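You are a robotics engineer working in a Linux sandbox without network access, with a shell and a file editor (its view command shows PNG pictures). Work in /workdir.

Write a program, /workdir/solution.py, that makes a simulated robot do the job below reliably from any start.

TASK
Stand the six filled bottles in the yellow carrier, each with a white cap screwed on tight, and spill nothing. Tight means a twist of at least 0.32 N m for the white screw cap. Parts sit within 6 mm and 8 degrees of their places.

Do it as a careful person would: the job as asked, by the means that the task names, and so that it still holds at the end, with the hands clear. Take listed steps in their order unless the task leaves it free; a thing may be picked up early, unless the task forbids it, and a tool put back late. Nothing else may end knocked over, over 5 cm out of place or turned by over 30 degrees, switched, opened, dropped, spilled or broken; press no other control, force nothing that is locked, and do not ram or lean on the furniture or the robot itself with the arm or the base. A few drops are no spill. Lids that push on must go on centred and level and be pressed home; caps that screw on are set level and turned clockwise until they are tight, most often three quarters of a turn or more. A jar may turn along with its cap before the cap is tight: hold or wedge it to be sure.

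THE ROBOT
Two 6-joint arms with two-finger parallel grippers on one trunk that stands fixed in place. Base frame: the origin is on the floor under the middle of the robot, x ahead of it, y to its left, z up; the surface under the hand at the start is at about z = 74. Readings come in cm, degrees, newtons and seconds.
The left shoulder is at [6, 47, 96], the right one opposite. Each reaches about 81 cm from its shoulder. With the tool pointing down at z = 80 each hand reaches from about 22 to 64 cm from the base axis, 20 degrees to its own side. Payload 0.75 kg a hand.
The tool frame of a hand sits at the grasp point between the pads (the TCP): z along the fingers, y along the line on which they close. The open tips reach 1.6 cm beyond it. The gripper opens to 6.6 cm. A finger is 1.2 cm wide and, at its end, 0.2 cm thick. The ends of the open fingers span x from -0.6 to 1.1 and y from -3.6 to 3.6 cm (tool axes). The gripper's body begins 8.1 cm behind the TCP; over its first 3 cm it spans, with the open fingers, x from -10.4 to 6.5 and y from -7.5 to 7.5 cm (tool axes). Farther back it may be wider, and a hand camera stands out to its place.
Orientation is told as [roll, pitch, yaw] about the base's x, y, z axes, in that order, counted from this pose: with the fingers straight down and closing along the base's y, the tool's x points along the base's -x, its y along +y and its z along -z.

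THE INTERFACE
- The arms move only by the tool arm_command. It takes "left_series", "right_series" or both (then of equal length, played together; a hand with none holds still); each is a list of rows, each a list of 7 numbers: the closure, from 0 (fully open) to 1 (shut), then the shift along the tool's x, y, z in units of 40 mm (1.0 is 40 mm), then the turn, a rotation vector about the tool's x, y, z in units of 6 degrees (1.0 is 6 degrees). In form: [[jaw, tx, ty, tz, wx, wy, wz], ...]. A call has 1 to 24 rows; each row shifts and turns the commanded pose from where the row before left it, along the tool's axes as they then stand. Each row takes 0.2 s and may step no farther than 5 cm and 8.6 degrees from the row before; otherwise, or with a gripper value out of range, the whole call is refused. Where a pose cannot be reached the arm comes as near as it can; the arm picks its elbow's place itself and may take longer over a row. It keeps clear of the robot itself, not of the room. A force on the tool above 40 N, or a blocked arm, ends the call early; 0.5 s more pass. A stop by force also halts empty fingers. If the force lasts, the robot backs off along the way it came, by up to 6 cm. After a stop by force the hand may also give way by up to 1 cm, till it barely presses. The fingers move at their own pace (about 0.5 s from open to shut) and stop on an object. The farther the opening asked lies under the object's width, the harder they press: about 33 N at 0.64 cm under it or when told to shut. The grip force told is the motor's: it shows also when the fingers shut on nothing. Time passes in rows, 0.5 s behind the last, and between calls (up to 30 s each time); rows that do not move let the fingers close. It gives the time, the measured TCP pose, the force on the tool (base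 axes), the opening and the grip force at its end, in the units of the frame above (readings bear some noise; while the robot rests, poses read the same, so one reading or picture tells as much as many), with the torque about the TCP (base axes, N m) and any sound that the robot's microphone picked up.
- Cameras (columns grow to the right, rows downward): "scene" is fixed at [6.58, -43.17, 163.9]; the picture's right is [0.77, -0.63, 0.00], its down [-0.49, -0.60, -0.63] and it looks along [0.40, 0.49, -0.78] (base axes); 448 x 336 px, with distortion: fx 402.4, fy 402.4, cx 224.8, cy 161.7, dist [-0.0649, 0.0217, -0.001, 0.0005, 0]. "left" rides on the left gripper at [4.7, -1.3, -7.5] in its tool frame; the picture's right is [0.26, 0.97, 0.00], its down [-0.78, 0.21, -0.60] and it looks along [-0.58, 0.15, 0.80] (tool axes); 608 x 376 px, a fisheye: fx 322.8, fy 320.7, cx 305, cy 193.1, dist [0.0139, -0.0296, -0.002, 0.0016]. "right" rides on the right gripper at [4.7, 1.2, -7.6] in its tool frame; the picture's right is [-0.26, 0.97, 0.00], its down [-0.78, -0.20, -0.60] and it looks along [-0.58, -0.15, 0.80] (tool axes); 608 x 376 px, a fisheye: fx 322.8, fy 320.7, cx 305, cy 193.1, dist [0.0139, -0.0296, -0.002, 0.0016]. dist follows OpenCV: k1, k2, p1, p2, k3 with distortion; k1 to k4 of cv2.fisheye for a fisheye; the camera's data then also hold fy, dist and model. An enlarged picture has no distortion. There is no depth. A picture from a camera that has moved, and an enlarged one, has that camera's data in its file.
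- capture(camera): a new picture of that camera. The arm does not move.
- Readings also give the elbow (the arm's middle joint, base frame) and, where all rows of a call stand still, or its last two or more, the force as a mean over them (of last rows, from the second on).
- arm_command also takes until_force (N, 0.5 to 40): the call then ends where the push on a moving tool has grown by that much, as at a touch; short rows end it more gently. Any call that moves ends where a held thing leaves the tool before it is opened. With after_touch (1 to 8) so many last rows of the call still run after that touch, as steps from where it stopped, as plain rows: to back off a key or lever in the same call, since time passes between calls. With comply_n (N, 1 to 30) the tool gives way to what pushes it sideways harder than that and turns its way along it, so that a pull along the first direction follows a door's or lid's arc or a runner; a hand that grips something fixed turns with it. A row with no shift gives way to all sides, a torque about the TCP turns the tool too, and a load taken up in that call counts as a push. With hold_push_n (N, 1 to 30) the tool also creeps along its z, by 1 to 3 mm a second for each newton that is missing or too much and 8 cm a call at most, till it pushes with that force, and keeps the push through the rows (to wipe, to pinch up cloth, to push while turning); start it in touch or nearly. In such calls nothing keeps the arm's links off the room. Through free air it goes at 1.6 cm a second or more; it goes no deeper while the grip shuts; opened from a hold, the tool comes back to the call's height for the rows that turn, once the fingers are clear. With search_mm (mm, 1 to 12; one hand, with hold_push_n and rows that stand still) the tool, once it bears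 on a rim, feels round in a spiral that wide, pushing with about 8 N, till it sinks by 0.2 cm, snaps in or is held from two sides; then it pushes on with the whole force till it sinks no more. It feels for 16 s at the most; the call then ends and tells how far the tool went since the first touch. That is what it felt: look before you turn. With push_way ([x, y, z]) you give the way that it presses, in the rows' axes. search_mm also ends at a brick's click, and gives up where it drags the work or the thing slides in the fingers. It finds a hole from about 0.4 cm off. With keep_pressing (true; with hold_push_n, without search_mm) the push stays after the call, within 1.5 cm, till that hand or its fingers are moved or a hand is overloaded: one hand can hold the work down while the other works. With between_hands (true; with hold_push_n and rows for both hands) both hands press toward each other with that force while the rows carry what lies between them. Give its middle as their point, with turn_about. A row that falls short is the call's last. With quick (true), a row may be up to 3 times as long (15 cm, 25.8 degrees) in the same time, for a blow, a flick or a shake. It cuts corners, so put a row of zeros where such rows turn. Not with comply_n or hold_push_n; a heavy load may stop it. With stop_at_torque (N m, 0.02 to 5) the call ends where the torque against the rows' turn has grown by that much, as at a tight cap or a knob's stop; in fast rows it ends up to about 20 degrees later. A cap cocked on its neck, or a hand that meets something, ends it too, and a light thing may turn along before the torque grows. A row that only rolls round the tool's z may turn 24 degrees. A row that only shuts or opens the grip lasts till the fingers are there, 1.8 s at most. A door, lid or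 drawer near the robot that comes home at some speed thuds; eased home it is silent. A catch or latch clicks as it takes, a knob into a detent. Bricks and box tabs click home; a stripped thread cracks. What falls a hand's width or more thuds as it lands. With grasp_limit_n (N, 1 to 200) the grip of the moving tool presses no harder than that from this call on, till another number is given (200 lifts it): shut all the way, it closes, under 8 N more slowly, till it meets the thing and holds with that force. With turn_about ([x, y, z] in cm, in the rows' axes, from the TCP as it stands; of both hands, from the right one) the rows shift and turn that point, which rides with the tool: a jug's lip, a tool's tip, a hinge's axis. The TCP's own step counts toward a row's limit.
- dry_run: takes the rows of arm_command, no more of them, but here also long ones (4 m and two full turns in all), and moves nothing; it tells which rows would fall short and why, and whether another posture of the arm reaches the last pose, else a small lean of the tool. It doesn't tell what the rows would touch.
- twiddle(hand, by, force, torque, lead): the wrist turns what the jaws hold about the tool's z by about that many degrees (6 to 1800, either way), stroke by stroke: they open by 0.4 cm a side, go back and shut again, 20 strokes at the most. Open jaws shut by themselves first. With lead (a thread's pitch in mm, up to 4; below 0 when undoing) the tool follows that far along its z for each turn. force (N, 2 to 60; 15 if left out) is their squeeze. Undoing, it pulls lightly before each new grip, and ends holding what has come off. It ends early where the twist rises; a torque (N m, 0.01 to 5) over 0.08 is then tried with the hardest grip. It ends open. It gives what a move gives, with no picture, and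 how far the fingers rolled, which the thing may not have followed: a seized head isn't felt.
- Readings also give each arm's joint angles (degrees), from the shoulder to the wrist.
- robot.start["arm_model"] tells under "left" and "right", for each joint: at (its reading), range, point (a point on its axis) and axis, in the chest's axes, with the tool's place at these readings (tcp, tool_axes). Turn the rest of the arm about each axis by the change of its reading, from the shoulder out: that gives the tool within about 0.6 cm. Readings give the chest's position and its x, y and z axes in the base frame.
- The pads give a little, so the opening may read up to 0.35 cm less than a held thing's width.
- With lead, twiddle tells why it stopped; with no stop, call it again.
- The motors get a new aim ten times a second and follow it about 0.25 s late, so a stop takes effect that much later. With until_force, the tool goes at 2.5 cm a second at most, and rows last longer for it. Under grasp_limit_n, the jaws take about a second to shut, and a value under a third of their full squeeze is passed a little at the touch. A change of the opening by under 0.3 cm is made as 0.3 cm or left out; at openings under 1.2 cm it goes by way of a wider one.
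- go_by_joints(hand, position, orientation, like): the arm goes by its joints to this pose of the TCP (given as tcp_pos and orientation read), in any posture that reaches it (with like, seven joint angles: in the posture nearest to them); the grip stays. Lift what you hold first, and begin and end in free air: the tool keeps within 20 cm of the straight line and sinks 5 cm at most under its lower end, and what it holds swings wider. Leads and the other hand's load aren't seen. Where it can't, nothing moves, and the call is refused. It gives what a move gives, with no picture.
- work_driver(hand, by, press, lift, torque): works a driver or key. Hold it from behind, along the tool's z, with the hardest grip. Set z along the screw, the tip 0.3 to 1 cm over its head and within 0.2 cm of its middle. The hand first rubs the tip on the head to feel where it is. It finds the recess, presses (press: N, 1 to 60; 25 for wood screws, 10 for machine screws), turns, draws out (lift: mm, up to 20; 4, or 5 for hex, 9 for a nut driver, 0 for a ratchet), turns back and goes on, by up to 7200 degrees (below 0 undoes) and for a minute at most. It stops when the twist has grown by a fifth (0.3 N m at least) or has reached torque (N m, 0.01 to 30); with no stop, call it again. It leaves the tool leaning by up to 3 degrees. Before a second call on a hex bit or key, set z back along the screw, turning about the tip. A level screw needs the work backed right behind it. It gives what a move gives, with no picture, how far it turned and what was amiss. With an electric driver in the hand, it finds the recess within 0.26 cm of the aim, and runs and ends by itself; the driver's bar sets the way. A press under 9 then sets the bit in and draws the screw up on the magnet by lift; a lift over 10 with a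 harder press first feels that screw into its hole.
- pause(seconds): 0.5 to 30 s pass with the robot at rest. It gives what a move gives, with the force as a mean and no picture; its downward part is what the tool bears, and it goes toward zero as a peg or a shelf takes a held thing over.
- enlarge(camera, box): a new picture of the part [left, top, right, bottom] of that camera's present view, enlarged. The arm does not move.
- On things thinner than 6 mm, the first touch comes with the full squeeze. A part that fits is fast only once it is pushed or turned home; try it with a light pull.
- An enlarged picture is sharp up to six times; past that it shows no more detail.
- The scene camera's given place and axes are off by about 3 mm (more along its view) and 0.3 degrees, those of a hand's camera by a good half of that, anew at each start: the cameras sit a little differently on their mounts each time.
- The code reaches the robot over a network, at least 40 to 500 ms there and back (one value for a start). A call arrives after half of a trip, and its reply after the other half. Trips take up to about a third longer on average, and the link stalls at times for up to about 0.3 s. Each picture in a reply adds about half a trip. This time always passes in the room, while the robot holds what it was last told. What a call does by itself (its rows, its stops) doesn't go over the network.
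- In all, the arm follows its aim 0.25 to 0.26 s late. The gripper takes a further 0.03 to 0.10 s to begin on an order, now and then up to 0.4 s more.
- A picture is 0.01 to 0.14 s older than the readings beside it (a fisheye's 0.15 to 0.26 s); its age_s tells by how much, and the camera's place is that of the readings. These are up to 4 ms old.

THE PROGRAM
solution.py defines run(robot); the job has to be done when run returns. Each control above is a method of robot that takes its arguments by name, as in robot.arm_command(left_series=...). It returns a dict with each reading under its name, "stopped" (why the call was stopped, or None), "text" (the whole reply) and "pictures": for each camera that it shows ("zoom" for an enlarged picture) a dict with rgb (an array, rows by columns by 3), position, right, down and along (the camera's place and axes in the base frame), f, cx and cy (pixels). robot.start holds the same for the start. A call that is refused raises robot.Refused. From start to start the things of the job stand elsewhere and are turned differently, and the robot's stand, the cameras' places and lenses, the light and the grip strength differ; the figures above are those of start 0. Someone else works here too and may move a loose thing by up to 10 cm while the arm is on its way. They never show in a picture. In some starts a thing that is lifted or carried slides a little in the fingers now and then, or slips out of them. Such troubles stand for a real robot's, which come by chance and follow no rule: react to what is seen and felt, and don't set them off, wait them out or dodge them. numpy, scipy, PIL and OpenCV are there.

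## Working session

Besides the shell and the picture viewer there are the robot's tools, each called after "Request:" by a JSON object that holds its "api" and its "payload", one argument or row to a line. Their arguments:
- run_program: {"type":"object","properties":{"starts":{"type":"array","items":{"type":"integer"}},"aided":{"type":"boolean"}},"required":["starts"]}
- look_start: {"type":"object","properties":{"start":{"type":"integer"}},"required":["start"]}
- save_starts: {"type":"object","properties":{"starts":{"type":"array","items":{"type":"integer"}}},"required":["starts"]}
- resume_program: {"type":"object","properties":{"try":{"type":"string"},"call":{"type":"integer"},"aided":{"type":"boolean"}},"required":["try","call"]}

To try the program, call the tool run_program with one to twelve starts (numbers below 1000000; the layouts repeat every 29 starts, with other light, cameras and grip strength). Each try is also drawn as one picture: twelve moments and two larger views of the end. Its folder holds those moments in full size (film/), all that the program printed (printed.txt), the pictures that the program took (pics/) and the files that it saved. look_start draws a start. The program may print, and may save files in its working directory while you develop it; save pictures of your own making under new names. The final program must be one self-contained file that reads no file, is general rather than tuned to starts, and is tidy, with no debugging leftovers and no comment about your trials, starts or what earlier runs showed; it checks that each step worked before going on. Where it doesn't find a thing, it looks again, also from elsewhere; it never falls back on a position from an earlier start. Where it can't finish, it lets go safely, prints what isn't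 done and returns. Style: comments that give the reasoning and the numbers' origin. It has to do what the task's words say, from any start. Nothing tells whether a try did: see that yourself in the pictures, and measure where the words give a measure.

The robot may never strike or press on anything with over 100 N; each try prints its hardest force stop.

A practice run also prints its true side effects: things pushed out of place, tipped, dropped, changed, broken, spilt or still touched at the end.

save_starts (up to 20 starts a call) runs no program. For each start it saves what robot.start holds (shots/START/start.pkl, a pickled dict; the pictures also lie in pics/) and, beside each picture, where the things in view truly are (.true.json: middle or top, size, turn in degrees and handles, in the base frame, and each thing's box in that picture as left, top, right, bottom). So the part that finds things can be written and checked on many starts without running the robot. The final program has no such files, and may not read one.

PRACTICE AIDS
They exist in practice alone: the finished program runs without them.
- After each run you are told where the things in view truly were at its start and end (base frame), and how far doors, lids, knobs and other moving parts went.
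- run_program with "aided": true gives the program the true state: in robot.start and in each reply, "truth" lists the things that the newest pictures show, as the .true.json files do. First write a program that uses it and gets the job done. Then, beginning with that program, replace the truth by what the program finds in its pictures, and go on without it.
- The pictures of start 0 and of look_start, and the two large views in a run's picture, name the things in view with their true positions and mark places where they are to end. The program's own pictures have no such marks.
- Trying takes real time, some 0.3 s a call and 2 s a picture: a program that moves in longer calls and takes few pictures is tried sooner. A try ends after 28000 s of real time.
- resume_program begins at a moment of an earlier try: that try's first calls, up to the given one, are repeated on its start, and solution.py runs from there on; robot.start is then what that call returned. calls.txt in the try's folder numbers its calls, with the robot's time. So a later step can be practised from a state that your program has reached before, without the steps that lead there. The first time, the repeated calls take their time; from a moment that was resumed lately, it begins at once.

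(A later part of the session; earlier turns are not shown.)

```bash
cd /workdir; ls dev dev/src; cat dev/build.sh; cat dev/mk.sh; wc -l dev/src/*.py; cat dev/src/a_head.py
```

```text
dev:
a.png
b.png
build.sh
cal0.py
cal_1.pkl
cal_10.pkl
cal_13.pkl
cal_2.pkl
cal_22.pkl
cal_3.pkl
cal_4.pkl
cal_7.pkl
cal_8.pkl
cals.py
core0.py
core1.py
d1.py
e0.py
e1.py
e2.py
e3.py
e4.py
e5.py
e6.py
gen1.py
k0.py
lg.py
lib0.py
m0.png
m1.png
m2.png
mk.sh
mont.py
p1.py
p2.py
p3.py
prof.npy
prog.py
sh.sh
src
src_v1
src_v2
src_v3
src_v4
stats.py
sub.py
t1.py
t10.py
t11.py
t12.py
t13.py
t14.py
t15.py
t16.py
t17.py
t18.py
t19.py
t2.py
t20.py
t21.py
t22.py
t23.py
t24.py
t3.py
t4.py
t5.py
t6.py
t7.py
t8.py
t9.py
true0.pkl
true15.pkl
true18.pkl
true19.pkl
u1.py
v1.py
v2.py
v3.py
v4.py
v5.py
x1.py
x2.py
x3.py
x4.py
x5.py
x6.py
x7.py
x8.py
x_cock.py
x_drop.py
x_flip.py
z_dev.py

dev/src:
a_head.py
b_arm.py
c_vision.py
d_find.py
e_plan.py
f_job.py
#!/bin/bash
cd /workdir; cat dev/src/[a-y]_*.py > dev/prog.py
#!/bin/bash
# usage: mk.sh "python lines to append"
cd /workdir; bash dev/build.sh; cat dev/prog.py dev/z_dev.py > solution.py; echo "$1" >> solution.py; python -m pyflakes solution.py 2>/dev/null | head; python -c "import ast;ast.parse(open('solution.py').read())"
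   98 dev/src/a_head.py
  262 dev/src/b_arm.py
  344 dev/src/c_vision.py
  133 dev/src/d_find.py
  394 dev/src/e_plan.py
  605 dev/src/f_job.py
 1836 total
"""Cap six filled bottles and stand them in the yellow carrier.

A cap can only be screwed on with the tool upright, and an upright tool does not reach as far as
the carrier. So each bottle is carried by its neck to a free spot in front of the carrier. There
one hand holds its waist while the other screws a cap on, and then it is lifted into a cell.

The joint readings are off by several degrees, so both arms are first calibrated on pictures of
the carrier. Every step is planned from what the cameras show and is checked afterwards; after a
step that went wrong the table is surveyed anew and the job goes on from what is found.

Units: cm, degrees, newtons, in the base frame unless a comment says otherwise.
"""
from collections import namedtuple
from itertools import permutations, product

import cv2
import numpy as np
from scipy.interpolate import PchipInterpolator
from scipy.ndimage import map_coordinates
from scipy.sparse.csgraph import dijkstra
from scipy.spatial.transform import Rotation

X, Y, Z = np.eye(3)

# The things, as measured. Heights on a bottle count from its foot.
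TABLE = 74.0
BOARD_SIZE = np.array([31.0, 62.0, 1.0])
BOARD_TOP = TABLE + BOARD_SIZE[2]
CARRIER_SIZE = np.array([14.9, 22.2, 9.2])
CELL_PITCH = 7.3
CELL_FLOOR = 0.5
BOTTLE_HEIGHT = 23.4
BOTTLE_RADIUS = 3.25
WAIST_HEIGHT = 13.8
CAP_RADIUS = 1.53
CAP_HEIGHT = 1.35
CAP_RISE = 0.35         # of a tight cap's top over the mouth
# The middle of a loose cap's top: on the table, on the board, or tipped over the board's edge.
CAP_LEVELS = TABLE + CAP_HEIGHT, BOARD_TOP + CAP_HEIGHT, TABLE + 2.0


class Trouble(Exception):
    """A step did not work out, or cannot be done as things stand."""


# ---------------------------------------------------------------------------------- geometry

def turn(axis, degrees):
    """Rotation matrices about the x, y or z axis (0, 1, 2)."""
    angle = np.radians(degrees)
    i, j = (axis + 1) % 3, (axis + 2) % 3
    matrix = np.zeros(np.shape(angle) + (3, 3))
    matrix[..., axis, axis] = 1
    matrix[..., i, i] = matrix[..., j, j] = np.cos(angle)
    matrix[..., j, i] = np.sin(angle)
    matrix[..., i, j] = -np.sin(angle)
    return matrix


def rotation(vector):
    return Rotation.from_rotvec(vector, degrees=True).as_matrix()


def rotation_vector(matrix):
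    return Rotation.from_matrix(matrix).as_rotvec(degrees=True)


def inverse(matrix):
    return np.swapaxes(matrix, -1, -2)


def length(vectors):
    return np.linalg.norm(vectors, axis=-1)


def unit(vectors):
    return vectors / np.maximum(length(vectors), 1e-9)[..., None]


def bearing(vector):
    return np.degrees(np.arctan2(vector[..., 1], vector[..., 0]))


def between(start, end, steps):
    """Evenly spaced values from one step after start up to end."""
    start, end = np.asarray(start, float), np.asarray(end, float)
    return start + np.multiply.outer(np.arange(1, steps + 1) / steps, end - start)


def grid(*ranges):
    return np.stack(np.meshgrid(*ranges, indexing='ij'), -1).reshape(-1, len(ranges))


def tool_axes(azimuth, dip=90.0):
    """The tool pointing along azimuth and dip below the level, its fingers closing level."""
    return turn(2, azimuth) @ turn(1, 90.0 + np.asarray(dip))
```

```bash
cd /workdir; cat dev/src/b_arm.py; cat dev/z_dev.py
```

```text
# -------------------------------------------------------------------------------------- arms

# Links and joint ranges as in robot.start["arm_model"], without its third joint, which is fixed.
SHOULDER = np.array([6.0, 47.0, 0.0])
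UPPER_ARM = np.array([5.955, 0.0, 30.0])
FOREARM = 30.0
HAND = 19.97
JOINT_LOW = np.array([-175.0, -104, 2, -175, -105, -175])
JOINT_HIGH = np.array([175.0, 70, 178, 175, 126, 175])
FULL_GAP = 6.6
# Raised and off to the arm's own side, where it is out of the other arm's way.
PARKED = np.array([15.0, -25, 85, 0, 100, 15])
# A hand with a cap waits lower, upright and 17 cm in from the table's edge, in case the cap slips.
WAITING = np.array([8.0, 0, 91, 0, 89])

# A joint rests short of its command by its friction, on the side it came from, and sags under
# the arm's weight (degrees, from commands against readings).
FRICTION = np.array([0.14, 0.66, 0.28, 0.12, 0.13, 0.12])
SAG = np.array([0.0, 0.9, 0.3, 0.0, 0.0, 0.0])
# A full bottle adds about 1.2 degrees to the sag. Leaning farther out than LIFTING_LIMIT, the
# shoulder still bears that load but is too weak to lift it, however far its command runs ahead.
MOST_LEAD = 2.0
LIFTING_LIMIT = 26.0

# What the calibration may correct: six joint zeros, the shoulder's place, the camera's place and
# its turn. The spreads follow the errors that the robot's description admits to.
CALIBRATION_SPREAD = np.array([2.0, 1.5, 1.5, 4, 3, 3] + [0.7] * 3 + [0.18] * 3 + [0.2] * 3)


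def camera_pose(picture):
    left, _, right = np.linalg.svd(np.array([picture[k] for k in ('right', 'down', 'along')], float).T)
    return np.array(picture['position'], float), left @ right


def usable(joints):
    """Inside the joint ranges, and neither stretched out nor with the wrist near straight."""
    low = np.maximum(JOINT_LOW + 4, [-180, -180, 24, -180, 16, -180])
    return ((joints > low) & (joints < JOINT_HIGH - 4)).all(-1)


class Link:
    """The robot's controls, and the newest of its readings."""

    def __init__(self, robot):
        self.robot, self.readings = robot, dict(robot.start)

    def call(self, control, **arguments):
        try:
            reply = getattr(self.robot, control)(**arguments)
        except self.robot.Refused as refusal:
            raise Trouble(f'{control} was refused: {refusal}') from None
        self.readings.update(reply)
        return reply


class Arm:
    """Kinematics and motion of one arm. Joints are always given as the motors read them."""

    def __init__(self, link, name):
        self.link, self.name = link, name
        self.sign = 1 if name == 'right' else -1
        self.shoulder = np.array(link.readings['chest position']) + SHOULDER * [1, -self.sign, 1]
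        self.calibration = np.zeros(15)
        self.jaw = 0.0
        self.came_from = np.zeros(6)
        self.command = None     # the joints last commanded, if they are known
        self.failed = []        # the grips (TCP, axes) at which a step went wrong
        position, axes = self.told_pose()
        eye, eye_axes = camera_pose(link.readings['pictures'][name])
        self.eye, self.eye_axes = axes.T @ (eye - position), axes.T @ eye_axes

    def chain(self, joints, true=True):
        """TCP, tool axes, elbow and wrist: where they truly are, or where the robot believes."""
        q = joints + true * self.calibration[:6]
        axes = turn(2, self.sign * q[..., 0]) @ turn(1, q[..., 1])
        elbow = self.shoulder + true * self.calibration[6:9] + axes @ UPPER_ARM
        axes = axes @ turn(1, q[..., 2])
        wrist = elbow + FOREARM * axes[..., 2]
        axes = axes @ turn(2, self.sign * q[..., 3]) @ turn(1, q[..., 4]) @ turn(2, self.sign * q[..., 5])
        return wrist + HAND * axes[..., 2], axes, elbow, wrist

    def solve(self, position, axes, true=True):
        """The joints for a tool pose, elbow up and wrist bent forward; NaN if out of reach."""
        wrist = position - HAND * axes[..., 2] - self.shoulder - true * self.calibration[6:9]
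        upper, crank = length(UPPER_ARM), np.arctan2(UPPER_ARM[0], UPPER_ARM[2])
        with np.errstate(invalid='ignore'):
            bend = np.arccos((length(wrist) ** 2 - upper ** 2 - FOREARM ** 2) / (2 * upper * FOREARM))
        q2 = np.degrees(np.arctan2(length(wrist[..., :2]), wrist[..., 2]) - crank
                        - np.arctan2(FOREARM * np.sin(bend), upper + FOREARM * np.cos(bend)))
        q3 = np.degrees(bend + crank)
        rest = inverse(turn(2, bearing(wrist)) @ turn(1, q2 + q3)) @ axes
        q5 = np.degrees(np.arccos(np.clip(rest[..., 2, 2], -1, 1)))
        q4, q6 = bearing(rest[..., 2]), bearing(rest[..., 2, :] * [-1, 1, 1])
        joints = np.stack([self.sign * bearing(wrist), q2, q3, self.sign * q4, q5, self.sign * q6], -1)
        return joints - true * self.calibration[:6]

    def camera(self, joints):
        position, axes = self.chain(joints)[:2]
        return (position + axes @ (self.eye + self.calibration[9:12]),
                axes @ rotation(self.calibration[12:]) @ self.eye_axes)

    def aimed_at(self, eye, target, roll=0.0):
        """The joints that put the camera at eye with target in the gap between the open fingers."""
        along = unit(np.asarray(target, float) - eye)
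        right = unit(np.cross(Z, along))
        # That gap lies 11 degrees above the middle of the picture; a held cap fills it up to 17.
        axes = np.stack([right, np.cross(along, right), along], -1) @ turn(2, roll)
        axes = axes @ turn(0, -25.0 if self.holding else -11.0) @ self.eye_axes.T
        return self.solve(eye - axes @ self.eye, axes)

    def reading(self, what):
        return np.array(self.link.readings[f'{self.name}_{what}'], float)

    def told_pose(self):
        axes = Rotation.from_euler('xyz', self.reading('orientation'), degrees=True).as_matrix()
        return self.reading('tcp_pos'), axes @ np.diag([-1.0, 1, -1])

    @property
    def joints(self):
        """The pose is told more finely than the joints are, so they are worked out from it."""
        coarse = np.delete(self.reading('joint angles'), 2)
        fine = self.solve(*self.told_pose(), true=False)
        return fine if np.abs(fine - coarse).max() < 0.5 else coarse

    @property
    def gap(self):
        return float(self.reading('finger_gap'))

    @property
    def holding(self):
        return self.jaw == 1 and self.gap > 2

    def pose(self):
        return self.chain(self.joints)[:2]

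    def send(self, rows, **options):
        """Play rows (without the jaw) and tell why they were stopped, if they were."""
        self.command = None
        for first in range(0, len(rows), 24):
            series = [[self.jaw] + [float(v) for v in row] for row in rows[first:first + 24]]
            stopped = self.link.call('arm_command', **{self.name + '_series': series}, **options)['stopped']
            if stopped:
                return stopped
        return None

    def follow(self, path):
        """Go through these joints, one row each, starting from where the arm has really got to.

        Whatever lead the command has over the arm now is carried along, which makes up for loads;
        but no more than MOST_LEAD, so that a hand that meets something does not press ever harder.
        A joint that turns back must first cross its friction band, which is added here.
        """
        goal = self.joints
        unloaded = goal + self.came_from * FRICTION - SAG
        commands = [unloaded if self.command is None else self.command]
        lead = np.clip(commands[0] - unloaded, -MOST_LEAD, MOST_LEAD)
        for joints in path:
            moves = np.abs(joints - goal) > 0.04
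            self.came_from = np.where(moves, np.sign(joints - goal), self.came_from)
            goal = np.where(moves, joints, goal)
            commands.append(goal + self.came_from * FRICTION - SAG + lead)
        position, axes = self.chain(np.array(commands), true=False)[:2]
        shifts = np.einsum('nji,nj->ni', axes[:-1], np.diff(position, axis=0))
        turns = rotation_vector(inverse(axes[:-1]) @ axes[1:])
        rows = []
        for shift, spin in zip(shifts, turns):
            parts = int(max(length(shift) / 4.8, length(spin) / 8.4)) + 1   # a row's limits
            rows += [np.r_[shift / 4, spin / 6] / parts] * parts
        stopped = self.send(rows)
        if stopped:
            raise Trouble(f'the {self.name} arm was stopped: {stopped}')
        self.command = commands[-1]

    def glide(self, *stations, step=4.0):
        """Go from station to station by the joints, at most step cm or twice as many degrees a row."""
        path, start = [], self.joints
        for joints in stations:
            position, axes = self.chain(np.vstack([start, between(start, joints, 12)]))[:2]
            turns = length(rotation_vector(inverse(axes[:-1]) @ axes[1:]))
            far = max(12 * length(np.diff(position, axis=0)).max(), 6 * turns.max(), np.abs(joints - start).max() / 3)
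            if far > 0.1:
                path += [*between(start, joints, int(far / step) + 1), joints]   # a rest keeps the corner
            start = joints
        if path:
            self.follow(path)
        if not self.holding:    # in free air there is no lead to speak of
            self.command = None

    def straight(self, position, axes, step):
        """The joints along a straight line from here to a tool pose, step cm apart."""
        here, here_axes = self.pose()
        spin = rotation_vector(here_axes.T @ axes)
        steps = int(max(length(position - here), length(spin) / 3) / step) + 1
        path = self.solve(between(here, position, steps), here_axes @ rotation(between(0 * spin, spin, steps)))
        if not ((path > JOINT_LOW) & (path < JOINT_HIGH)).all():
            raise Trouble(f'the {self.name} arm does not reach {np.round(position, 1)}')
        return path

    def line(self, position, axes, step=1.5):
        self.follow(self.straight(position, axes, step))

    def settle(self, position, axes, across=0.15, upward=0.2, point=(0, 0, 0)):
        """Correct the pose until point (tool frame) is that near to where it belongs."""
        for _ in range(6):
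            here, here_axes = self.pose()
            if self.reading('force')[2] > 8:    # more than friction: it has come down on something
                position = np.r_[position[:2], here[2] + 0.25]
            error = here - position + (here_axes - axes) @ point
            tilt = length(rotation_vector(here_axes @ axes.T))
            if length(error[:2]) < across and abs(error[2]) < upward and tilt < 0.9:
                return
            self.line(position, axes)

    def rest(self, rows=1, **options):
        self.send(np.zeros((rows, 6)), **options)

    def open(self, gap=FULL_GAP):
        self.jaw = 1 - gap / FULL_GAP
        self.rest()

    def shut(self, force):
        self.jaw = 1.0
        self.rest(2, grasp_limit_n=force)


def box_points(low, high, spacing=1.8):
    """Points on the faces of a box."""
    points = grid(*[np.linspace(a, b, int((b - a) / spacing) + 2) for a, b in zip(low, high)])
    return points[(np.isclose(points, low) | np.isclose(points, high)).any(1)]


# The hand in the tool frame, from the robot's description and from pictures of it.
# A finger's sections: z, its extent in x, and how thick it is.
FINGER_SECTIONS = np.array([(1.6, -0.4, 0.85, 0.25), (0.8, -0.6, 1.0, 0.5), (0, -0.8, 1.1, 0.8),
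                            (-1, -1.3, 1.4, 1.3), (-2, -1.8, 1.8, 1.8), (-3.2, -2.3, 2.3, 2.2),
                            (-4.5, -2.8, 2.8, 2.5), (-6, -2.8, 2.8, 2.5), (-7.5, -2.8, 2.8, 2.5)])
HAND_BODY = np.vstack([box_points((-3.2, -7.5, -10.3), (3.2, 7.5, -8.1), 2.3),      # rail
                       box_points((-11.2, -2.3, -14.3), (-3.3, 2.3, -10.0), 2.4),   # motor
                       box_points((4.5, -2.6, -9.5), (6.7, 2.6, -7.3), 2.3)])       # camera
LINK_RADIUS = 4.5


def finger_points(gap, side):
    return np.array([[(x, side * (gap / 2 + y), z) for x in (low, (low + high) / 2, high) for y in (0, thick)]
                     for z, low, high, thick in FINGER_SECTIONS])


def body(arm, joints, gap):
    """Hand and forearm as balls: their middles and radii. The fingers' points come first."""
    position, axes, elbow, wrist = arm.chain(joints)
    hand = np.vstack([finger_points(gap, -1).reshape(-1, 3), finger_points(gap, 1).reshape(-1, 3), HAND_BODY])
    links = np.concatenate([between(position - 11 * axes[..., 2], wrist, 3), between(wrist, elbow, 7)])
    return (np.concatenate([position[..., None, :] + hand @ inverse(axes), np.moveaxis(links, 0, -2)], -2),
            np.r_[np.zeros(len(hand)), np.full(len(links), LINK_RADIUS)])


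def room_between(arm, joints, other):
    """How far an arm stays, at all of these joints, from the other arm as that stands now."""
    (points, radii), (others, other_radii) = body(arm, joints, arm.gap), body(other, other.joints, other.gap)
    return (length(points[..., None, :] - others) - radii[:, None] - other_radii).min()




# ======================= development tail (not part of the program)
import pickle, time, sys, traceback, zlib
np.set_printoptions(precision=2, suppress=True, linewidth=220)
DEV = dict(job=None, n=0, pics=[], t0=time.time(), rounds=99, truth=True, count=0, keep=None, last=None)
_LOG = open('log.txt', 'w')
def log(*a):
    j = DEV['job']
    print(f"{j.link.readings.get('clock', 0):6.1f} #{DEV['n']:<4d}" if j else '', *a, file=_LOG, flush=True)
def where(depth=2):
    names = [f.name for f in traceback.extract_stack()[:-depth] if f.name not in ('_run_code', '_run_module_as_main', '_run_module_code', 'run_path', 'w', '<module>', '<listcomp>', 'run', 'work', 'step', '_call')]
    return '.'.join(names[-3:])
_call0 = Link.call
def _call(self, control, **k):
    t = time.time(); r = _call0(self, control, **k); DEV['n'] += 1
    DEV['slow'] = DEV.get('slow', 0) + (time.time() - t > 70)
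    if DEV['slow'] > 25 and not any(a.holding for a in DEV['job'].arms): log('TOO SLOW'); raise Enough
    if 'truth' in r and control == 'capture': DEV['last'] = r['truth'] if isinstance(r['truth'], list) else r['truth']['things']
    if control == 'arm_command':
        a = [a for a in DEV['job'].arms if a.name + '_series' in k][0]; p, R = a.pose()
        extra = [l for l in r['text'].split('\n') if not l.startswith(('stops so', 'left_', 'right_', 'chest', 'clock', 'left j', 'right j'))]
        o = {x: v for x, v in k.items() if 'series' not in x}
        log(' ', where(), a.name[0], len(k[a.name + '_series']), o or '', 'p', p, 'z', R[:, 2].round(3), 'q', a.joints.round(1), 'F', a.reading('force'), 'Tz', a.reading('torque')[2], DEV['job'].other(a).reading('torque')[2], 'gap', a.gap, a.reading('grasp_force'), extra or '', f'{time.time()-t:.0f}s')
    return r
Link.call = _call
def gauge(p):
    c, t = DEV['gauge']
    return np.r_[c[:2] + turn(2, c[5])[:2, :2] @ (np.array(p[:2]) - t[:2]), p[2]]
def truths(name, near, n=1):
    T = [t for t in DEV['last'] or [] if t['name'] == name]
    if not T or 'gauge' not in DEV: return 'none'
    t = min(T, key=lambda t: length(gauge(t['centre']) - near))
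    return f"{name[-6:]} {gauge(t['centre'])} top {t['foot_top_z'][1]} tilt {t['tilt']} yaw {t['yaw']}"
def peek(tag, near):
    j = DEV['job']
    if 'truth' not in j.link.robot.start or not DEV['truth']: return
    j.link.call('capture', camera='scene')
    log('TRUTH', tag, truths('filled bottle', near - 11.7 * Z), '|', truths('white screw cap', near))
_look0 = Job.look
def _look(self, arm, whole=False):
    v = _look0(self, arm, whole); tag = where(); v.index = len(DEV['pics'])
    pic = {k: x for k, x in v.picture.items() if k != 'rgb'}
    DEV['pics'].append(dict(tag=tag, whole=whole, holding=arm.holding, n=DEV['n'], arm=arm.name, pic=pic, readings={k: x for k, x in self.link.readings.items() if k not in ('pictures', 'truth', 'text')}, truth=DEV['last'], world=self.world and pickle.loads(pickle.dumps(vars(self.world))), fits=[]))
    log('LOOK', v.index, tag, arm.name)
    return v
Job.look = _look
_fit0 = fit
def fit(views, shapes, expected, spread, *a, **k):
    pose, sup = _fit0(views, shapes, expected, spread, *a, **k)
    if len(views) == 1 and not DEV.get('quiet'):
        if 'carrier_is_gone' in where(): return log('GONE?', sup) or (pose, sup)
        name = [n for n, x in globals().items() if x is shapes[0]][0]
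        DEV['pics'][views[0].index]['fits'].append((name, np.array(expected), pose, sup))
        log('FIT', where(), name, pose, 'moved', (pose - expected), 'sup', sup, '' if name == 'CARRIER' else truths('white screw cap', pose[:3]) if name.endswith('CAP') else truths('filled bottle', pose[:3] - 11.7 * Z))
    return pose, sup
_best0 = best_fit
def best_fit(views, shapes, guesses, *a, **k):
    DEV['quiet'] = True; pose, sup = _best0(views, shapes, guesses, *a, **k); DEV['quiet'] = False
    name = [n for n, x in globals().items() if x is shapes[0]][0]
    if len(views) == 1: DEV['pics'][views[0].index]['fits'].append((name, np.array(guesses[0]), pose, sup))
    log('FIT', where(), name, pose, 'moved', (pose - guesses[0]), 'sup', sup.mean().round(2), truths('filled bottle', pose[:3] - 11.7 * Z) if 'BOTTLE' in name else '')
    return pose, sup
_check0 = Job.check
def _check(self, view):
    b, s = blueness([view], np.reshape(self.world.loose, (-1, 3))); log('CHECK', b[s > .2], s[s > .2])
    return _check0(self, view)
Job.check = _check
def dump():
    j = DEV['job']
    pickle.dump(dict(pics=DEV['pics'], cal={a.name: a.calibration for a in j.arms}, eye={a.name: (a.eye, a.eye_axes, a.shoulder) for a in j.arms}, gauge=DEV.get('gauge')), open('log.pkl', 'wb'))
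_stock0 = Job.take_stock
def _stock(self, views):
    ok = _stock0(self, views); carrier = self.world.carrier
    if 'gauge' not in DEV:
        T = [t for p in DEV['pics'] for t in p['truth'] or [] if t['name'] == 'bottle carrier']
        if T: DEV['gauge'] = carrier.copy(), np.array(T[0]['centre'])
        for a in self.arms: log('CAL', a.name, a.calibration.round(3).tolist())
    log('STOCK', ok, carrier, 'bottles', np.round(self.world.loose, 1).tolist(), 'capped', len(self.capped), 'filled', sorted(map(int, self.world.filled)), 'caps', np.round(self.world.caps, 1).tolist()); dump()
    return ok
Job.take_stock = _stock
class Enough(Exception): pass
def wrap(name, after=None):
    f = getattr(Job, name)
    def w(self, *a, **kw):
        log('>>', name, *[np.round(getattr(x, k), 1) for x in a for k in ('thing', 'bottle', 'goal') if hasattr(x, k)])
        try: r = f(self, *a, **kw)
        except Trouble as t:
            log('TROUBLE', name, t); raise
        if after: after(self, a, r)
        return r
    setattr(Job, name, w)
wrap('turn_over'); wrap('take_cap'); wrap('put_cap'); wrap('stow'); wrap('survey'); wrap('cap_bottle')
wrap('carry', lambda j, a, r: peek('carried', a[0].goal))
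wrap('hold', lambda j, a, r: peek('held', r))
wrap('set_cap', lambda j, a, r: peek(f'set {r}', a[1]))
wrap('screw', lambda j, a, r: peek(f'screwed {r}', a[0].pose()[0]))
wrap('tighten', lambda j, a, r: log('TWIST', round(r, 2)))
wrap('aim'); wrap('lower', lambda j, a, r: log('LOWER', r, round(a[0].pose()[0][2] - a[1][2], 2)))
def _after_step(j, a, r):
    DEV['count'] += 1
    if DEV['count'] >= DEV['rounds']: raise Enough
wrap('step', _after_step)
_init0 = Job.__init__
def _init(self, robot):
    _init0(self, robot); DEV['job'] = self
Job.__init__ = _init
_run0 = run
def run(robot):
    try: _run0(robot)
    except Enough: pass
    except Exception: log(traceback.format_exc()); print(traceback.format_exc()[-600:])
    finally:
        dump(); print('filled', len(DEV['job'].world.filled), 'real', round(time.time() - DEV['t0']))
_step1 = Job.step
def _step2(self):
    _step1(self)
    if DEV.get('survey') and DEV['survey'](self): self.survey()
Job.step = _step2
```

```bash
cd /workdir; cat dev/src/c_vision.py dev/src/d_find.py
```

```text
# ------------------------------------------------------------------------------------ seeing

RING = turn(2, np.arange(0, 360, 4.0))[:, :, 0]


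class View:
    """A hand camera's picture. Its pose follows the arm's calibration as that is refined."""

    def __init__(self, arm, picture):
        self.arm, self.picture = arm, picture
        eye, eye_axes = camera_pose(picture)
        axes = eye_axes @ arm.eye_axes.T
        self.joints = arm.solve(eye - axes @ arm.eye, axes, true=False)
        self.update()

        rgb = cv2.GaussianBlur(picture['rgb'].astype(np.float32), (0, 0), 0.8)
        top, bottom = rgb.max(2), rgb.min(2)
        grey = rgb[(top - bottom < 0.3 * top) & (top > 40) & (top < 235)]
        # Most of the room is grey, which gives the colour cast and the exposure: grey becomes 1.
        r, g, b = cv2.split(rgb / (grey.mean(0) if len(grey) else np.float32(128)))
        blue = (b - r > 0.15 * (b + r) + 0.03) & (g - r > 0.3 * (b - r))
        green = (g - r > 0.1 * (g + r) + 0.02) & (g > b)     # a bottle with the carrier behind it
        self.layers = {
            'blue': b - r,
            'not blue': r - b,
            'yellow': (r + g) / 2 - b,
            'white': np.minimum(r, b),
            'white nearby': cv2.dilate(np.minimum(r, b), np.ones((5, 5), np.uint8)),
            'dark': -g,
            'is blue': (blue | green).astype(np.float32),
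            'is yellow': ((b < 0.42 * r) & (g > 0.6 * r) & (g < 0.98 * r) & (r > 0.25)).astype(np.float32),
        }
        self.hidden = np.zeros(r.shape, np.uint8)

    def hide_hands(self, other):
        """Leave out what the fingers, a cap between them and the other arm cover."""
        arm = self.arm
        parts = [np.vstack(pair) for side in (-1, 1) for finger in [finger_points(arm.gap, side)]
                 for pair in zip(finger[:-1], finger[1:])]
        if arm.holding:
            parts.append(np.vstack([1.7 * RING + z * Z for z in (0.3, 2.0)]))
        for part in parts:
            pixels = self.pixels((part - arm.eye) @ arm.eye_axes).astype(np.int32)
            cv2.fillConvexPoly(self.hidden, cv2.convexHull(pixels), 1)
        self.hidden = cv2.dilate(self.hidden, np.ones((9, 9), np.uint8))
        points, radii = body(other, other.joints, other.gap)
        sizes = self.picture['f'] * np.maximum(radii, 1.7) / length(points - self.eye)
        for pixel, size in zip(self.project(points).astype(int), sizes.astype(int)):
            cv2.circle(self.hidden, pixel.tolist(), int(size), 1, -1)

    def update(self):
        self.eye, self.axes = self.arm.camera(self.joints)

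    def pixels(self, points):
        """Pixels of points in the camera's frame, by OpenCV's fisheye model."""
        picture = self.picture
        off_axis = np.maximum(length(points[..., :2]), 1e-9)
        angle = np.minimum(np.arctan2(off_axis, points[..., 2]), 1.5)
        radius = angle * np.polyval(list(picture['dist'][::-1]) + [1], angle ** 2)
        return (points[..., :2] * (radius / off_axis)[..., None] * [picture['f'], picture['fy']]
                + [picture['cx'], picture['cy']])

    def project(self, points):
        return self.pixels((points - self.eye) @ self.axes)

    def sample(self, layer, pixels):
        """A layer's values; NaN outside the picture and behind the fingers."""
        where = [pixels[..., 1], pixels[..., 0]]
        values = map_coordinates(self.layers[layer], where, order=1, cval=np.nan)
        return np.where(map_coordinates(self.hidden, where, order=0, cval=1), np.nan, values)


def mean_seen(values, axis=-1):
    """The mean of the values that are not NaN, and the share of those."""
    seen = np.isfinite(values)
    return np.where(seen, values, 0).sum(axis) / np.maximum(seen.sum(axis), 1), seen.mean(axis)


class Box:
    """An upright box with its origin in the middle of its underside."""
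    either_way = False

    def __init__(self, size, layer, contrast, corner):
        self.corners = grid([-0.5, 0.5], [-0.5, 0.5], [0, 1]) * size
        self.layer, self.contrast, self.corner = layer, contrast, corner

    def outline(self, eye):
        """Points on the outline seen from eye, and outward normals (all in the box's frame)."""
        middle = self.corners.mean(0)
        rays = self.corners - eye
        along = unit(middle - eye)
        across = unit(np.cross(along, X + 0.3 * Y))
        flat = np.c_[rays @ across, rays @ np.cross(along, across)] / (rays @ along)[:, None]
        hull = self.corners[cv2.convexHull(flat.astype(np.float32), returnPoints=False)[:, 0]]
        points, normals = [], []
        for a, b in zip(hull, np.roll(hull, -1, 0)):
            normal = unit(np.cross(b - a, a - eye))
            for distance in np.arange(self.corner, length(b - a) - self.corner, 0.5):
                points.append(a + distance * unit(b - a))
                normals.append(normal * np.sign(normal @ (a - middle)))
        return np.array(points), np.array(normals)


class Round:
    """A body of revolution about z, given by its (radius, height) profile from the bottom up."""

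    def __init__(self, profile, layer, contrast, either_way=False):
        self.profile, self.layer, self.contrast, self.either_way = profile, layer, contrast, either_way
        step = np.diff(profile, axis=0)
        slope = np.degrees(np.arctan2(-step[:, 0], step[:, 1]))   # of the normal, above the level
        rings = []
        for i, (a, b) in enumerate(zip(profile[:-1], profile[1:])):
            rings += [(*point, slope[i]) for point in between(a, b, int(length(b - a) / 0.25) + 1)]
            if i + 1 < len(slope):                                # a fan of normals at each corner
                rings += [(*b, s) for s in np.arange(slope[i] + 4, slope[i + 1], 4)]
        rings = np.array([ring for ring in rings if abs(ring[2]) < 89])
        spin = turn(2, np.arange(0, 360, 4.0))
        tilt = np.radians(rings[:, 2])
        self.points = inverse(spin @ np.array([rings[:, 0], 0 * tilt, rings[:, 1]])).reshape(-1, 3)
        self.normals = inverse(spin @ np.array([np.cos(tilt), 0 * tilt, np.sin(tilt)])).reshape(-1, 3)

    def outline(self, eye):
        """The points where rays from eye graze the body and meet no other part of it."""
        grazing = np.abs((unit(self.points - eye) * self.normals).sum(1)) < 0.04
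        points, normals = self.points[grazing], self.normals[grazing]
        rays = points - eye
        share = (self.profile[:, 1] - eye[2]) / np.where(np.abs(rays[:, 2:]) < 1e-6, 1e-6, rays[:, 2:])
        passes = length(eye[:2] + share[..., None] * rays[:, None, :2]) - self.profile[:, 0]
        free = passes.min(1) > -0.03
        return points[free], normals[free]


class Bore:
    """The hole in an open neck, with the origin at the mouth. Through it the blue wall is not seen."""
    layer, contrast, either_way = 'not blue', 0.1, False
    radius, depth = 1.05, 2.4

    def outline(self, eye):
        """The part of either end's rim that shows through the other end."""
        normals, heights = np.vstack([RING, RING]), np.repeat([0, -self.depth], len(RING))
        points = self.radius * normals + heights[:, None] * Z
        crossing = eye + (points - eye) * ((heights[::-1] - eye[2]) / (heights - eye[2]))[:, None]
        shows = length(crossing[:, :2]) < self.radius
        return points[shows], normals[shows]


def bottle_profile():
    """The bottle's outline as measured in side views, with the origin at its mouth."""
    height, radius = np.array([(0, 2.3), (0.3, 2.9), (1.1, 3.24), (8.5, 3.24), (10.5, 3.1), (12, 2.8),
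                               (13.6, 2.6), (15.2, 2.8), (17.7, 3.2), (19.2, 2.95), (20.3, 2.3),
                               (21.3, 1.35)]).T
    heights = np.linspace(0, height[-1], 72)
    body = np.c_[PchipInterpolator(height, radius)(heights), heights]
    neck = [(1.33, 21.78), (1.6, 21.8), (1.6, 21.96), (1.35, 21.98), (1.35, 23.2), (1.28, BOTTLE_HEIGHT),
            (0, BOTTLE_HEIGHT)]
    return np.vstack([(0, 0), body, neck]) - [0, BOTTLE_HEIGHT]


def cap_profile(low, high):
    return np.array([(0, low), (CAP_RADIUS, low), (CAP_RADIUS, high), (0, high)])


# Each shape names the layer in which it stands out, and the least step there that is its edge.
CARRIER = Box(CARRIER_SIZE, 'yellow', 0.08, corner=0.5)
BOARD = Box(BOARD_SIZE, 'dark', 0.08, corner=2.5)
BOTTLE = Round(bottle_profile(), 'blue', 0.06)
CAPPED_BOTTLE = Round(bottle_profile()[:-4], 'blue', 0.06)
BORE = Bore()
# A cap's side may be lit or in shade, so only its top is used; the origin is the top's middle.
CAP = Round(cap_profile(-0.04, 0), 'white', 0.1)
SCREWED_CAP = Round(cap_profile(CAP_RISE - 0.04, CAP_RISE), 'white', 0.1)   # from the mouth
WHOLE_CAP = Round(cap_profile(-CAP_HEIGHT, 0), 'white', 0.06)
# In the hand's shade a cap may be darker than what lies behind it.
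HELD_CAP = Round(cap_profile(-CAP_HEIGHT, 0), 'white', 0.05, either_way=True)


def upright(position):
    return np.r_[position, 0, 0, 0]


def placed(pose, points):
    """Points of a thing in the base frame; a pose is a position and a rotation vector."""
    return pose[:3] + points @ rotation(pose[3:]).T


def outline_in(view, shape, pose):
    """A thing's outline in a picture: its points about 3 pixels apart, their pixels and normals."""
    points, normals = shape.outline((view.eye - pose[:3]) @ rotation(pose[3:]))
    pixels = view.project(placed(pose, points))
    keep = np.unique((pixels // 3).astype(int) @ [1, 10000], return_index=True)[1]
    outward = unit(view.project(placed(pose, points[keep] + 0.01 * normals[keep])) - pixels[keep])
    return points[keep], pixels[keep], outward


class Edges:
    """The edges that a picture shows within reach pixels of a thing's expected outline."""

    def __init__(self, view, shape, pose, reach):
        self.view, self.pose = view, pose
        points, pixels, outward = outline_in(view, shape, pose)
        offsets = np.arange(-reach - 1.5, reach + 1.6, 0.5)
        profile = view.sample(shape.layer, pixels[:, None] + outward[:, None] * offsets[:, None])
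        self.visible = np.isfinite(profile[:, len(offsets) // 2]).sum()
        steps, offsets = np.nan_to_num(profile[:, :-4] - profile[:, 4:]), offsets[2:-2]
        if shape.either_way:
            steps = np.abs(steps)
        best = 1 + (steps * (1 - 0.3 * (offsets / reach) ** 2))[:, 1:-1].argmax(1)
        before, peak, after = (steps[np.arange(len(best)), best + i] for i in (-1, 0, 1))
        found = (peak > shape.contrast) & (peak > np.maximum(before, after)) & (before * after != 0)
        offset = offsets[best] + 0.25 * (before - after) / np.minimum(before - 2 * peak + after, -1e-6)
        self.points, self.outward = points[found], outward[found]
        self.pixels = (pixels + outward * offset[:, None])[found]

    def misses(self):
        return ((self.view.project(placed(self.pose, self.points)) - self.pixels) * self.outward).sum(1)

    def support(self):
        """The share of the visible outline that has an edge within a pixel or half a millimetre."""
        pixel_size = length(self.pose[:3] - self.view.eye) / self.view.picture['f']
        return (np.abs(self.misses()) < max(1.0, 0.07 / pixel_size)).sum() / max(self.visible, 25)


def adjust(unknowns, misses, scale):
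    """Gauss-Newton steps, in place, that heed misses the less the farther they lie beyond scale.

    unknowns lists (values, expected values, spreads); a spread of 0 keeps that value as it is.
    """
    free = [(values, i, expected[i], spread[i]) for values, expected, spread in unknowns
            for i in np.flatnonzero(spread)]
    now, slopes = misses(), []
    for values, i, _, _ in free:
        values[i] += 1e-3
        slopes.append((misses() - now) / 1e-3)
        values[i] -= 1e-3
    slopes = np.array(slopes)
    firmness = np.array([spread ** -2.0 for _, _, _, spread in free])
    strayed = np.array([values[i] - expected for values, i, expected, _ in free])
    step = np.zeros(len(free))
    for _ in range(8):
        weighted = slopes / (1 + ((now + step @ slopes) / scale) ** 2) / max(scale, 1.0) ** 2
        step = np.linalg.solve(weighted @ slopes.T + np.diag(firmness), -weighted @ now - firmness * strayed)
    for (values, i, _, _), change in zip(free, step):
        values[i] += change


def fit(views, shapes, expected, spread, reaches=(8, 5, 3, 2.5)):
    """The pose at which a thing's outlines lie on the pictures' edges, and each view's support."""
    pose = np.array(expected, float)
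    for reach in reaches:
        edges = [Edges(view, shape, pose, reach) for view in views for shape in shapes]
        adjust([(pose, expected, np.array(spread))], lambda: np.concatenate([e.misses() for e in edges]),
               max(0.5, reach / 4))
    return pose, np.array([e.support() for e in edges]).reshape(len(views), -1).mean(1)


def best_fit(views, shapes, guesses, spread, reaches=(8, 5, 3, 2.5)):
    """The best of the fits from several guesses; the first stands unless another is clearly better."""
    fits = [fit(views, shapes, guess, spread, reaches) for guess in guesses]
    return max(fits, key=lambda found: found[1].mean() + 0.08 * (found is fits[0]))


def peaks(places, scores, least, apart, most=None):
    """The best-scoring places, no two of them nearer than apart."""
    found = []
    for place in np.array(places)[np.argsort(-np.array(scores))][:np.sum(np.greater(scores, least))]:
        if len(found) == most:
            break
        if all(length(place[:2] - other[:2]) > apart for other in found):
            found.append(place)
    return found


def search(views, shape, layer, poses, depth, most=1):
    """Of many level poses, those where layer most often steps down across the outline (2 depth wide)."""
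    scores = np.zeros(len(poses))
    for view, yaw in product(views, np.unique(poses[:, 5])):
        chosen, axes = poses[:, 5] == yaw, turn(2, yaw)
        points, normals = shape.outline((view.eye - poses[:, :3].mean(0)) @ axes)
        every = slice(None, None, len(points) // 50 + 1)
        inside, outside = (view.sample(layer, view.project(
            poses[chosen, None, :3] + (points + side * depth * normals)[every] @ axes.T)) for side in (-1, 1))
        scores[chosen] += np.clip(np.nan_to_num(inside - outside), -0.15, 0.15).mean(1)
    return peaks(poses, scores, -np.inf, 2.0, most)


def poses_around(pose, reach, step, yaws=(0,)):
    shifts = np.arange(-reach, reach + step / 2, step)
    return pose + grid(shifts, shifts, [0], [0], [0], yaws)


def spot_carrier(views):
    """Roughly where the carrier is: the place whose surroundings are yellow in most pictures."""
    places = grid(np.arange(25, 71, 1.5), np.arange(-40, 41, 1.5), [BOARD_TOP])
    inside = grid([-5, 0, 5], [-8, -4, 0, 4, 8], [3, 7])
    score = sum(np.nan_to_num(view.sample('is yellow', view.project(places[:, None] + inside))).mean(1)
                for view in views)
    if score.max() < 0.4:
        return None
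    return np.r_[places[score > 0.9 * score.max()].mean(0), 0, 0, 0]


def carrier_shift(view, carrier):
    """By how many pixels the carrier stands off its expected place in a picture."""
    shape = np.zeros(view.hidden.shape, np.uint8)
    cv2.fillConvexPoly(shape, cv2.convexHull(outline_in(view, CARRIER, carrier)[1].astype(np.int32)), 1)
    pattern = 2.0 * shape - cv2.dilate(shape, np.ones((15, 15), np.uint8))
    reach = 90                              # 16 degrees: twice the readings' worst error
    match = cv2.matchTemplate(np.pad(view.layers['is yellow'], reach), pattern.astype(np.float32), cv2.TM_CCORR)
    return np.array(cv2.minMaxLoc(match)[3]) - reach


def calibrate(arms, views, carrier):
    """Fit both arms' errors, the carrier's pose and the board's to all pictures at once."""
    def renewed(misses):
        for view in views:
            view.update()
        return np.concatenate([miss() for miss in misses])

    def refine(things, reaches):
        for reach in reaches:
            edges = [Edges(view, shape, pose, reach) for view in views for shape, pose in things]
            adjust(errors + [(pose, pose.copy(), level) for _, pose in things],
                   lambda: renewed([e.misses for e in edges]), max(0.4, reach / 5))
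            renewed([list])
        return np.array([e.support() for e in edges]).reshape(len(views), -1)

    errors = [(arm.calibration, np.zeros(15), CALIBRATION_SPREAD) for arm in arms]
    level = np.array([10.0, 10, 0, 0, 0, 10])
    middle = CARRIER_SIZE * Z / 2
    for scale in (25, 10, 5):
        seen = [view.project(carrier[:3] + middle) + carrier_shift(view, carrier) for view in views]
        adjust(errors + [(carrier, carrier.copy(), level)], lambda: renewed(
            [lambda: np.ravel([v.project(carrier[:3] + middle) - s for v, s in zip(views, seen)])]), scale)
        renewed([list])
        carrier = search(views, CARRIER, 'is yellow', poses_around(
            carrier * [1, 1, 1, 1, 1, 0], 2, 1, np.arange(-90, 90, 7.5)), 1.0)[0]
    refine([(CARRIER, carrier)], (16, 11, 7, 4))
    boards = search(views[::2], BOARD, 'dark', poses_around(
        upright([*carrier[:2], TABLE]), 18, 1.5, np.arange(-21, 22, 3)), 1.2, most=8)
    board = best_fit(views, [BOARD], boards, level, (12, 7, 4, 2.5))[0]
    support = refine([(CARRIER, carrier), (BOARD, board)], (3, 2.5))
    return carrier, board, support[:, 0]


def box_distance(points, pose, size):
    """Signed distance to a level box that stands at pose; on the plan only, for 2-D points."""
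    n = points.shape[-1]
    beyond = np.abs((points - (pose[:3] + size * Z / 2)[:n]) @ turn(2, pose[5])[:n, :n]) - size[:n] / 2
    return length(np.maximum(beyond, 0)) + np.minimum(beyond.max(-1), 0)


def ground(places, board):
    """The height of the board or the table under these places."""
    return np.where(box_distance(places[..., :2], board, BOARD_SIZE) < 0, BOARD_TOP, TABLE)


def off_board(place, board):
    """The level direction that leads away from the board's nearest edge."""
    probes = place[:2] + 0.1 * RING[:, :2]
    return RING[box_distance(probes, board, BOARD_SIZE).argmax()]


def leans(top):
    return np.isclose(top[2], CAP_LEVELS[2])


def blueness(views, mouths):
    """Which share of a bottle at each of these places is blue, and how many pictures' worth saw it."""
    heights = np.arange(2, 20.1, 2.25) - BOTTLE_HEIGHT
    blue = seen = 0
    for view in views:
        across = unit(np.cross(Z, mouths - view.eye))[:, None, None] * np.array([-2.0, 0, 2])[:, None]
        pixels = view.project(mouths[:, None, None] + heights[:, None, None] * Z + across)
        visible = view.sample('is yellow', pixels) < 0.5     # what the carrier hides tells nothing
        blue += np.where(visible, view.sample('is blue', pixels), 0).mean((1, 2))
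        seen += visible.mean((1, 2))
    return blue / np.maximum(seen, 1e-6), seen


def whiteness(views, tops):
    """How surely there is a white disc or ring at each of these places: up to 0.25 if many pictures agree."""
    ring = turn(2, np.arange(0, 360, 45))[:, :, 0]
    contrasts = []
    for view in views:
        rim = view.project(tops[:, None] + 1.3 * ring)
        inside = view.sample('white nearby', rim).min(1)
        outside = np.sort(view.sample('white', view.project(tops[:, None] + 2.3 * ring)))[:, 5]
        covered = (view.sample('is blue', rim) + view.sample('is yellow', rim)).max(1) > 0.5
        contrasts.append(np.where(covered, np.nan, (inside - outside) / (inside + outside + 1e-6)))
    contrast, share = mean_seen(np.clip(contrasts, -0.05, 0.25), 0)
    return contrast * share / (share + 1.5 / len(views))


def fit_cap(views, top, board, reaches):
    """A loose cap's top, and each view's support."""
    if leans(top):      # by 20 to 40 degrees, so that it may show its side alone
        expected = np.r_[top, 30 * np.cross(Z, off_board(top, board))]
        pose, support = fit(views, [WHOLE_CAP], expected, [1, 1, 0, 5, 5, 0], reaches)
    else:
        pose, support = fit(views, [CAP], upright(top), [1, 1, 0, 0, 0, 0], reaches)
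    return pose[:3], support


def borne_out(fits, least, apart):
    """The places of those fits that two pictures bear out."""
    scores = [support.mean() if np.sort(support)[-2] > least else 0 for _, support in fits]
    return peaks([pose[:3] for pose, _ in fits], scores, 0, apart)


def find_things(views, carrier, board, bottles, caps):
    """The mouths of the bottles outside the carrier and the tops of the loose caps.

    Where such things were last seen is tried too, besides the places that the pictures suggest.
    Near the board's edge a thing may stand on either level, so each is tried.
    """
    def places(step, height, room):
        plan = grid(np.arange(board[0] - 19, board[0] + 26, step), np.arange(-54, 54, step))
        plan = plan[box_distance(plan, carrier, CARRIER_SIZE) > room]
        return np.c_[plan, ground(plan, board) + height]

    mouths = places(1.0, BOTTLE_HEIGHT, 2.0)
    blue, seen = blueness(views, mouths)
    bottles = bottles + peaks(mouths, blue * np.minimum(seen / 1.5, 1), 0.75, 4.0, most=12)
    tops = places(0.5, CAP_HEIGHT, 1.0)
    tops = tops[(tops[:, 0] < board[0] + 15) | (np.abs(tops[:, 1] - board[1]) > 26)]     # not on the leaflet
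    caps = caps + peaks(tops, whiteness(views, tops), 0.015, 2.8, most=18)
    reaches = 6, 4, 2.5
    bottles = [fit(views, [BOTTLE], upright([*guess[:2], level + BOTTLE_HEIGHT]), [2, 2, 0, 0, 0, 0], reaches)
               for guess, level in product(bottles, (TABLE, BOARD_TOP))]
    caps = [fit_cap(views, np.r_[guess[:2], level], board, reaches) for guess in caps
            for level in CAP_LEVELS[:3 if abs(box_distance(guess[:2], board, BOARD_SIZE)) < 3 else 2]]
    for top, support in caps:       # a patch of table seen through a slot of the carrier looks like a cap
        support *= [box_distance(between(top, view.eye, 40), carrier, CARRIER_SIZE).min() > 0 for view in views]
    return borne_out(bottles, 0.3, 5.8), borne_out(caps, 0.5, 2.8)


def is_upturned(views, top):
    """Whether a cap lies open side up: then its rim is brighter than what lies just inside it."""
    rim, inside = (np.concatenate([view.sample('white', view.project(top + radius * RING)) for view in views])
                   for radius in (1.38, 1.0))
    return not leans(top) and mean_seen(np.sign(rim - inside))[0] > 0


def has_cap(views, mouth):
    """Whether two pictures show a cap's top over this mouth, and few show a bare blue neck."""
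    pose, support = fit(views, [SCREWED_CAP], upright(mouth), [0.4, 0.4, 0.15, 0, 0, 0], (6, 4, 2.5))
    bare = mean_seen(np.concatenate([view.sample('is blue', view.project(pose[:3] + 0.5 * RING)) for view in views]))[0]
    return np.sort(support)[-2] > 0.5 and bare < 0.4


def find_hanging(view, expected):
    """The pose of a bottle that hangs by its top, perhaps askew; as expected if it is not seen well."""
    tilts = sorted(grid([0], [0], [0], [-6, 0, 6], [-6, 0, 6], [0]), key=length)
    pose, support = best_fit([view], [CAPPED_BOTTLE], [expected + tilt for tilt in tilts],
                             [0.2, 0.2, 0.3, 1.5, 1.5, 0], (16, 10, 6, 4, 2.5))
    return pose if support[0] > 0.3 else expected


def find_carrier(views, last):
    """The carrier where it was, or wherever within 11 cm it fits better; and its support."""
    moved = search(views, CARRIER, 'is yellow', poses_around(last, 11, 1, np.arange(-30, 31, 10)), 1.0, most=2)
    pose, support = best_fit(views, [CARRIER], [last] + moved, [1, 1, 0, 0, 0, 3])
    return pose, support.mean()


def find_board(views, last, carrier, last_carrier):
    """The board where it was, or where it is if it has shifted with the carrier on it."""
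    swing = (carrier - last_carrier) * [0, 0, 0, 0, 0, 1]
    along = np.r_[carrier[:3] + turn(2, swing[5]) @ (last - last_carrier)[:3], (last + swing)[3:]]
    return best_fit(views, [BOARD], [last, along], [1, 1, 0, 0, 0, 3], (12, 7, 4, 2.5))[0]


def carrier_is_gone(view, carrier):
    """Whether a picture that takes in most of the carrier's place fails to show it there."""
    if Edges(view, CARRIER, carrier, 2.5).visible < 0.7 * len(outline_in(view, CARRIER, carrier)[0]):
        return False
    return fit([view], [CARRIER], carrier, [0.3, 0.3, 0, 0, 0, 1])[1][0] < 0.17
```

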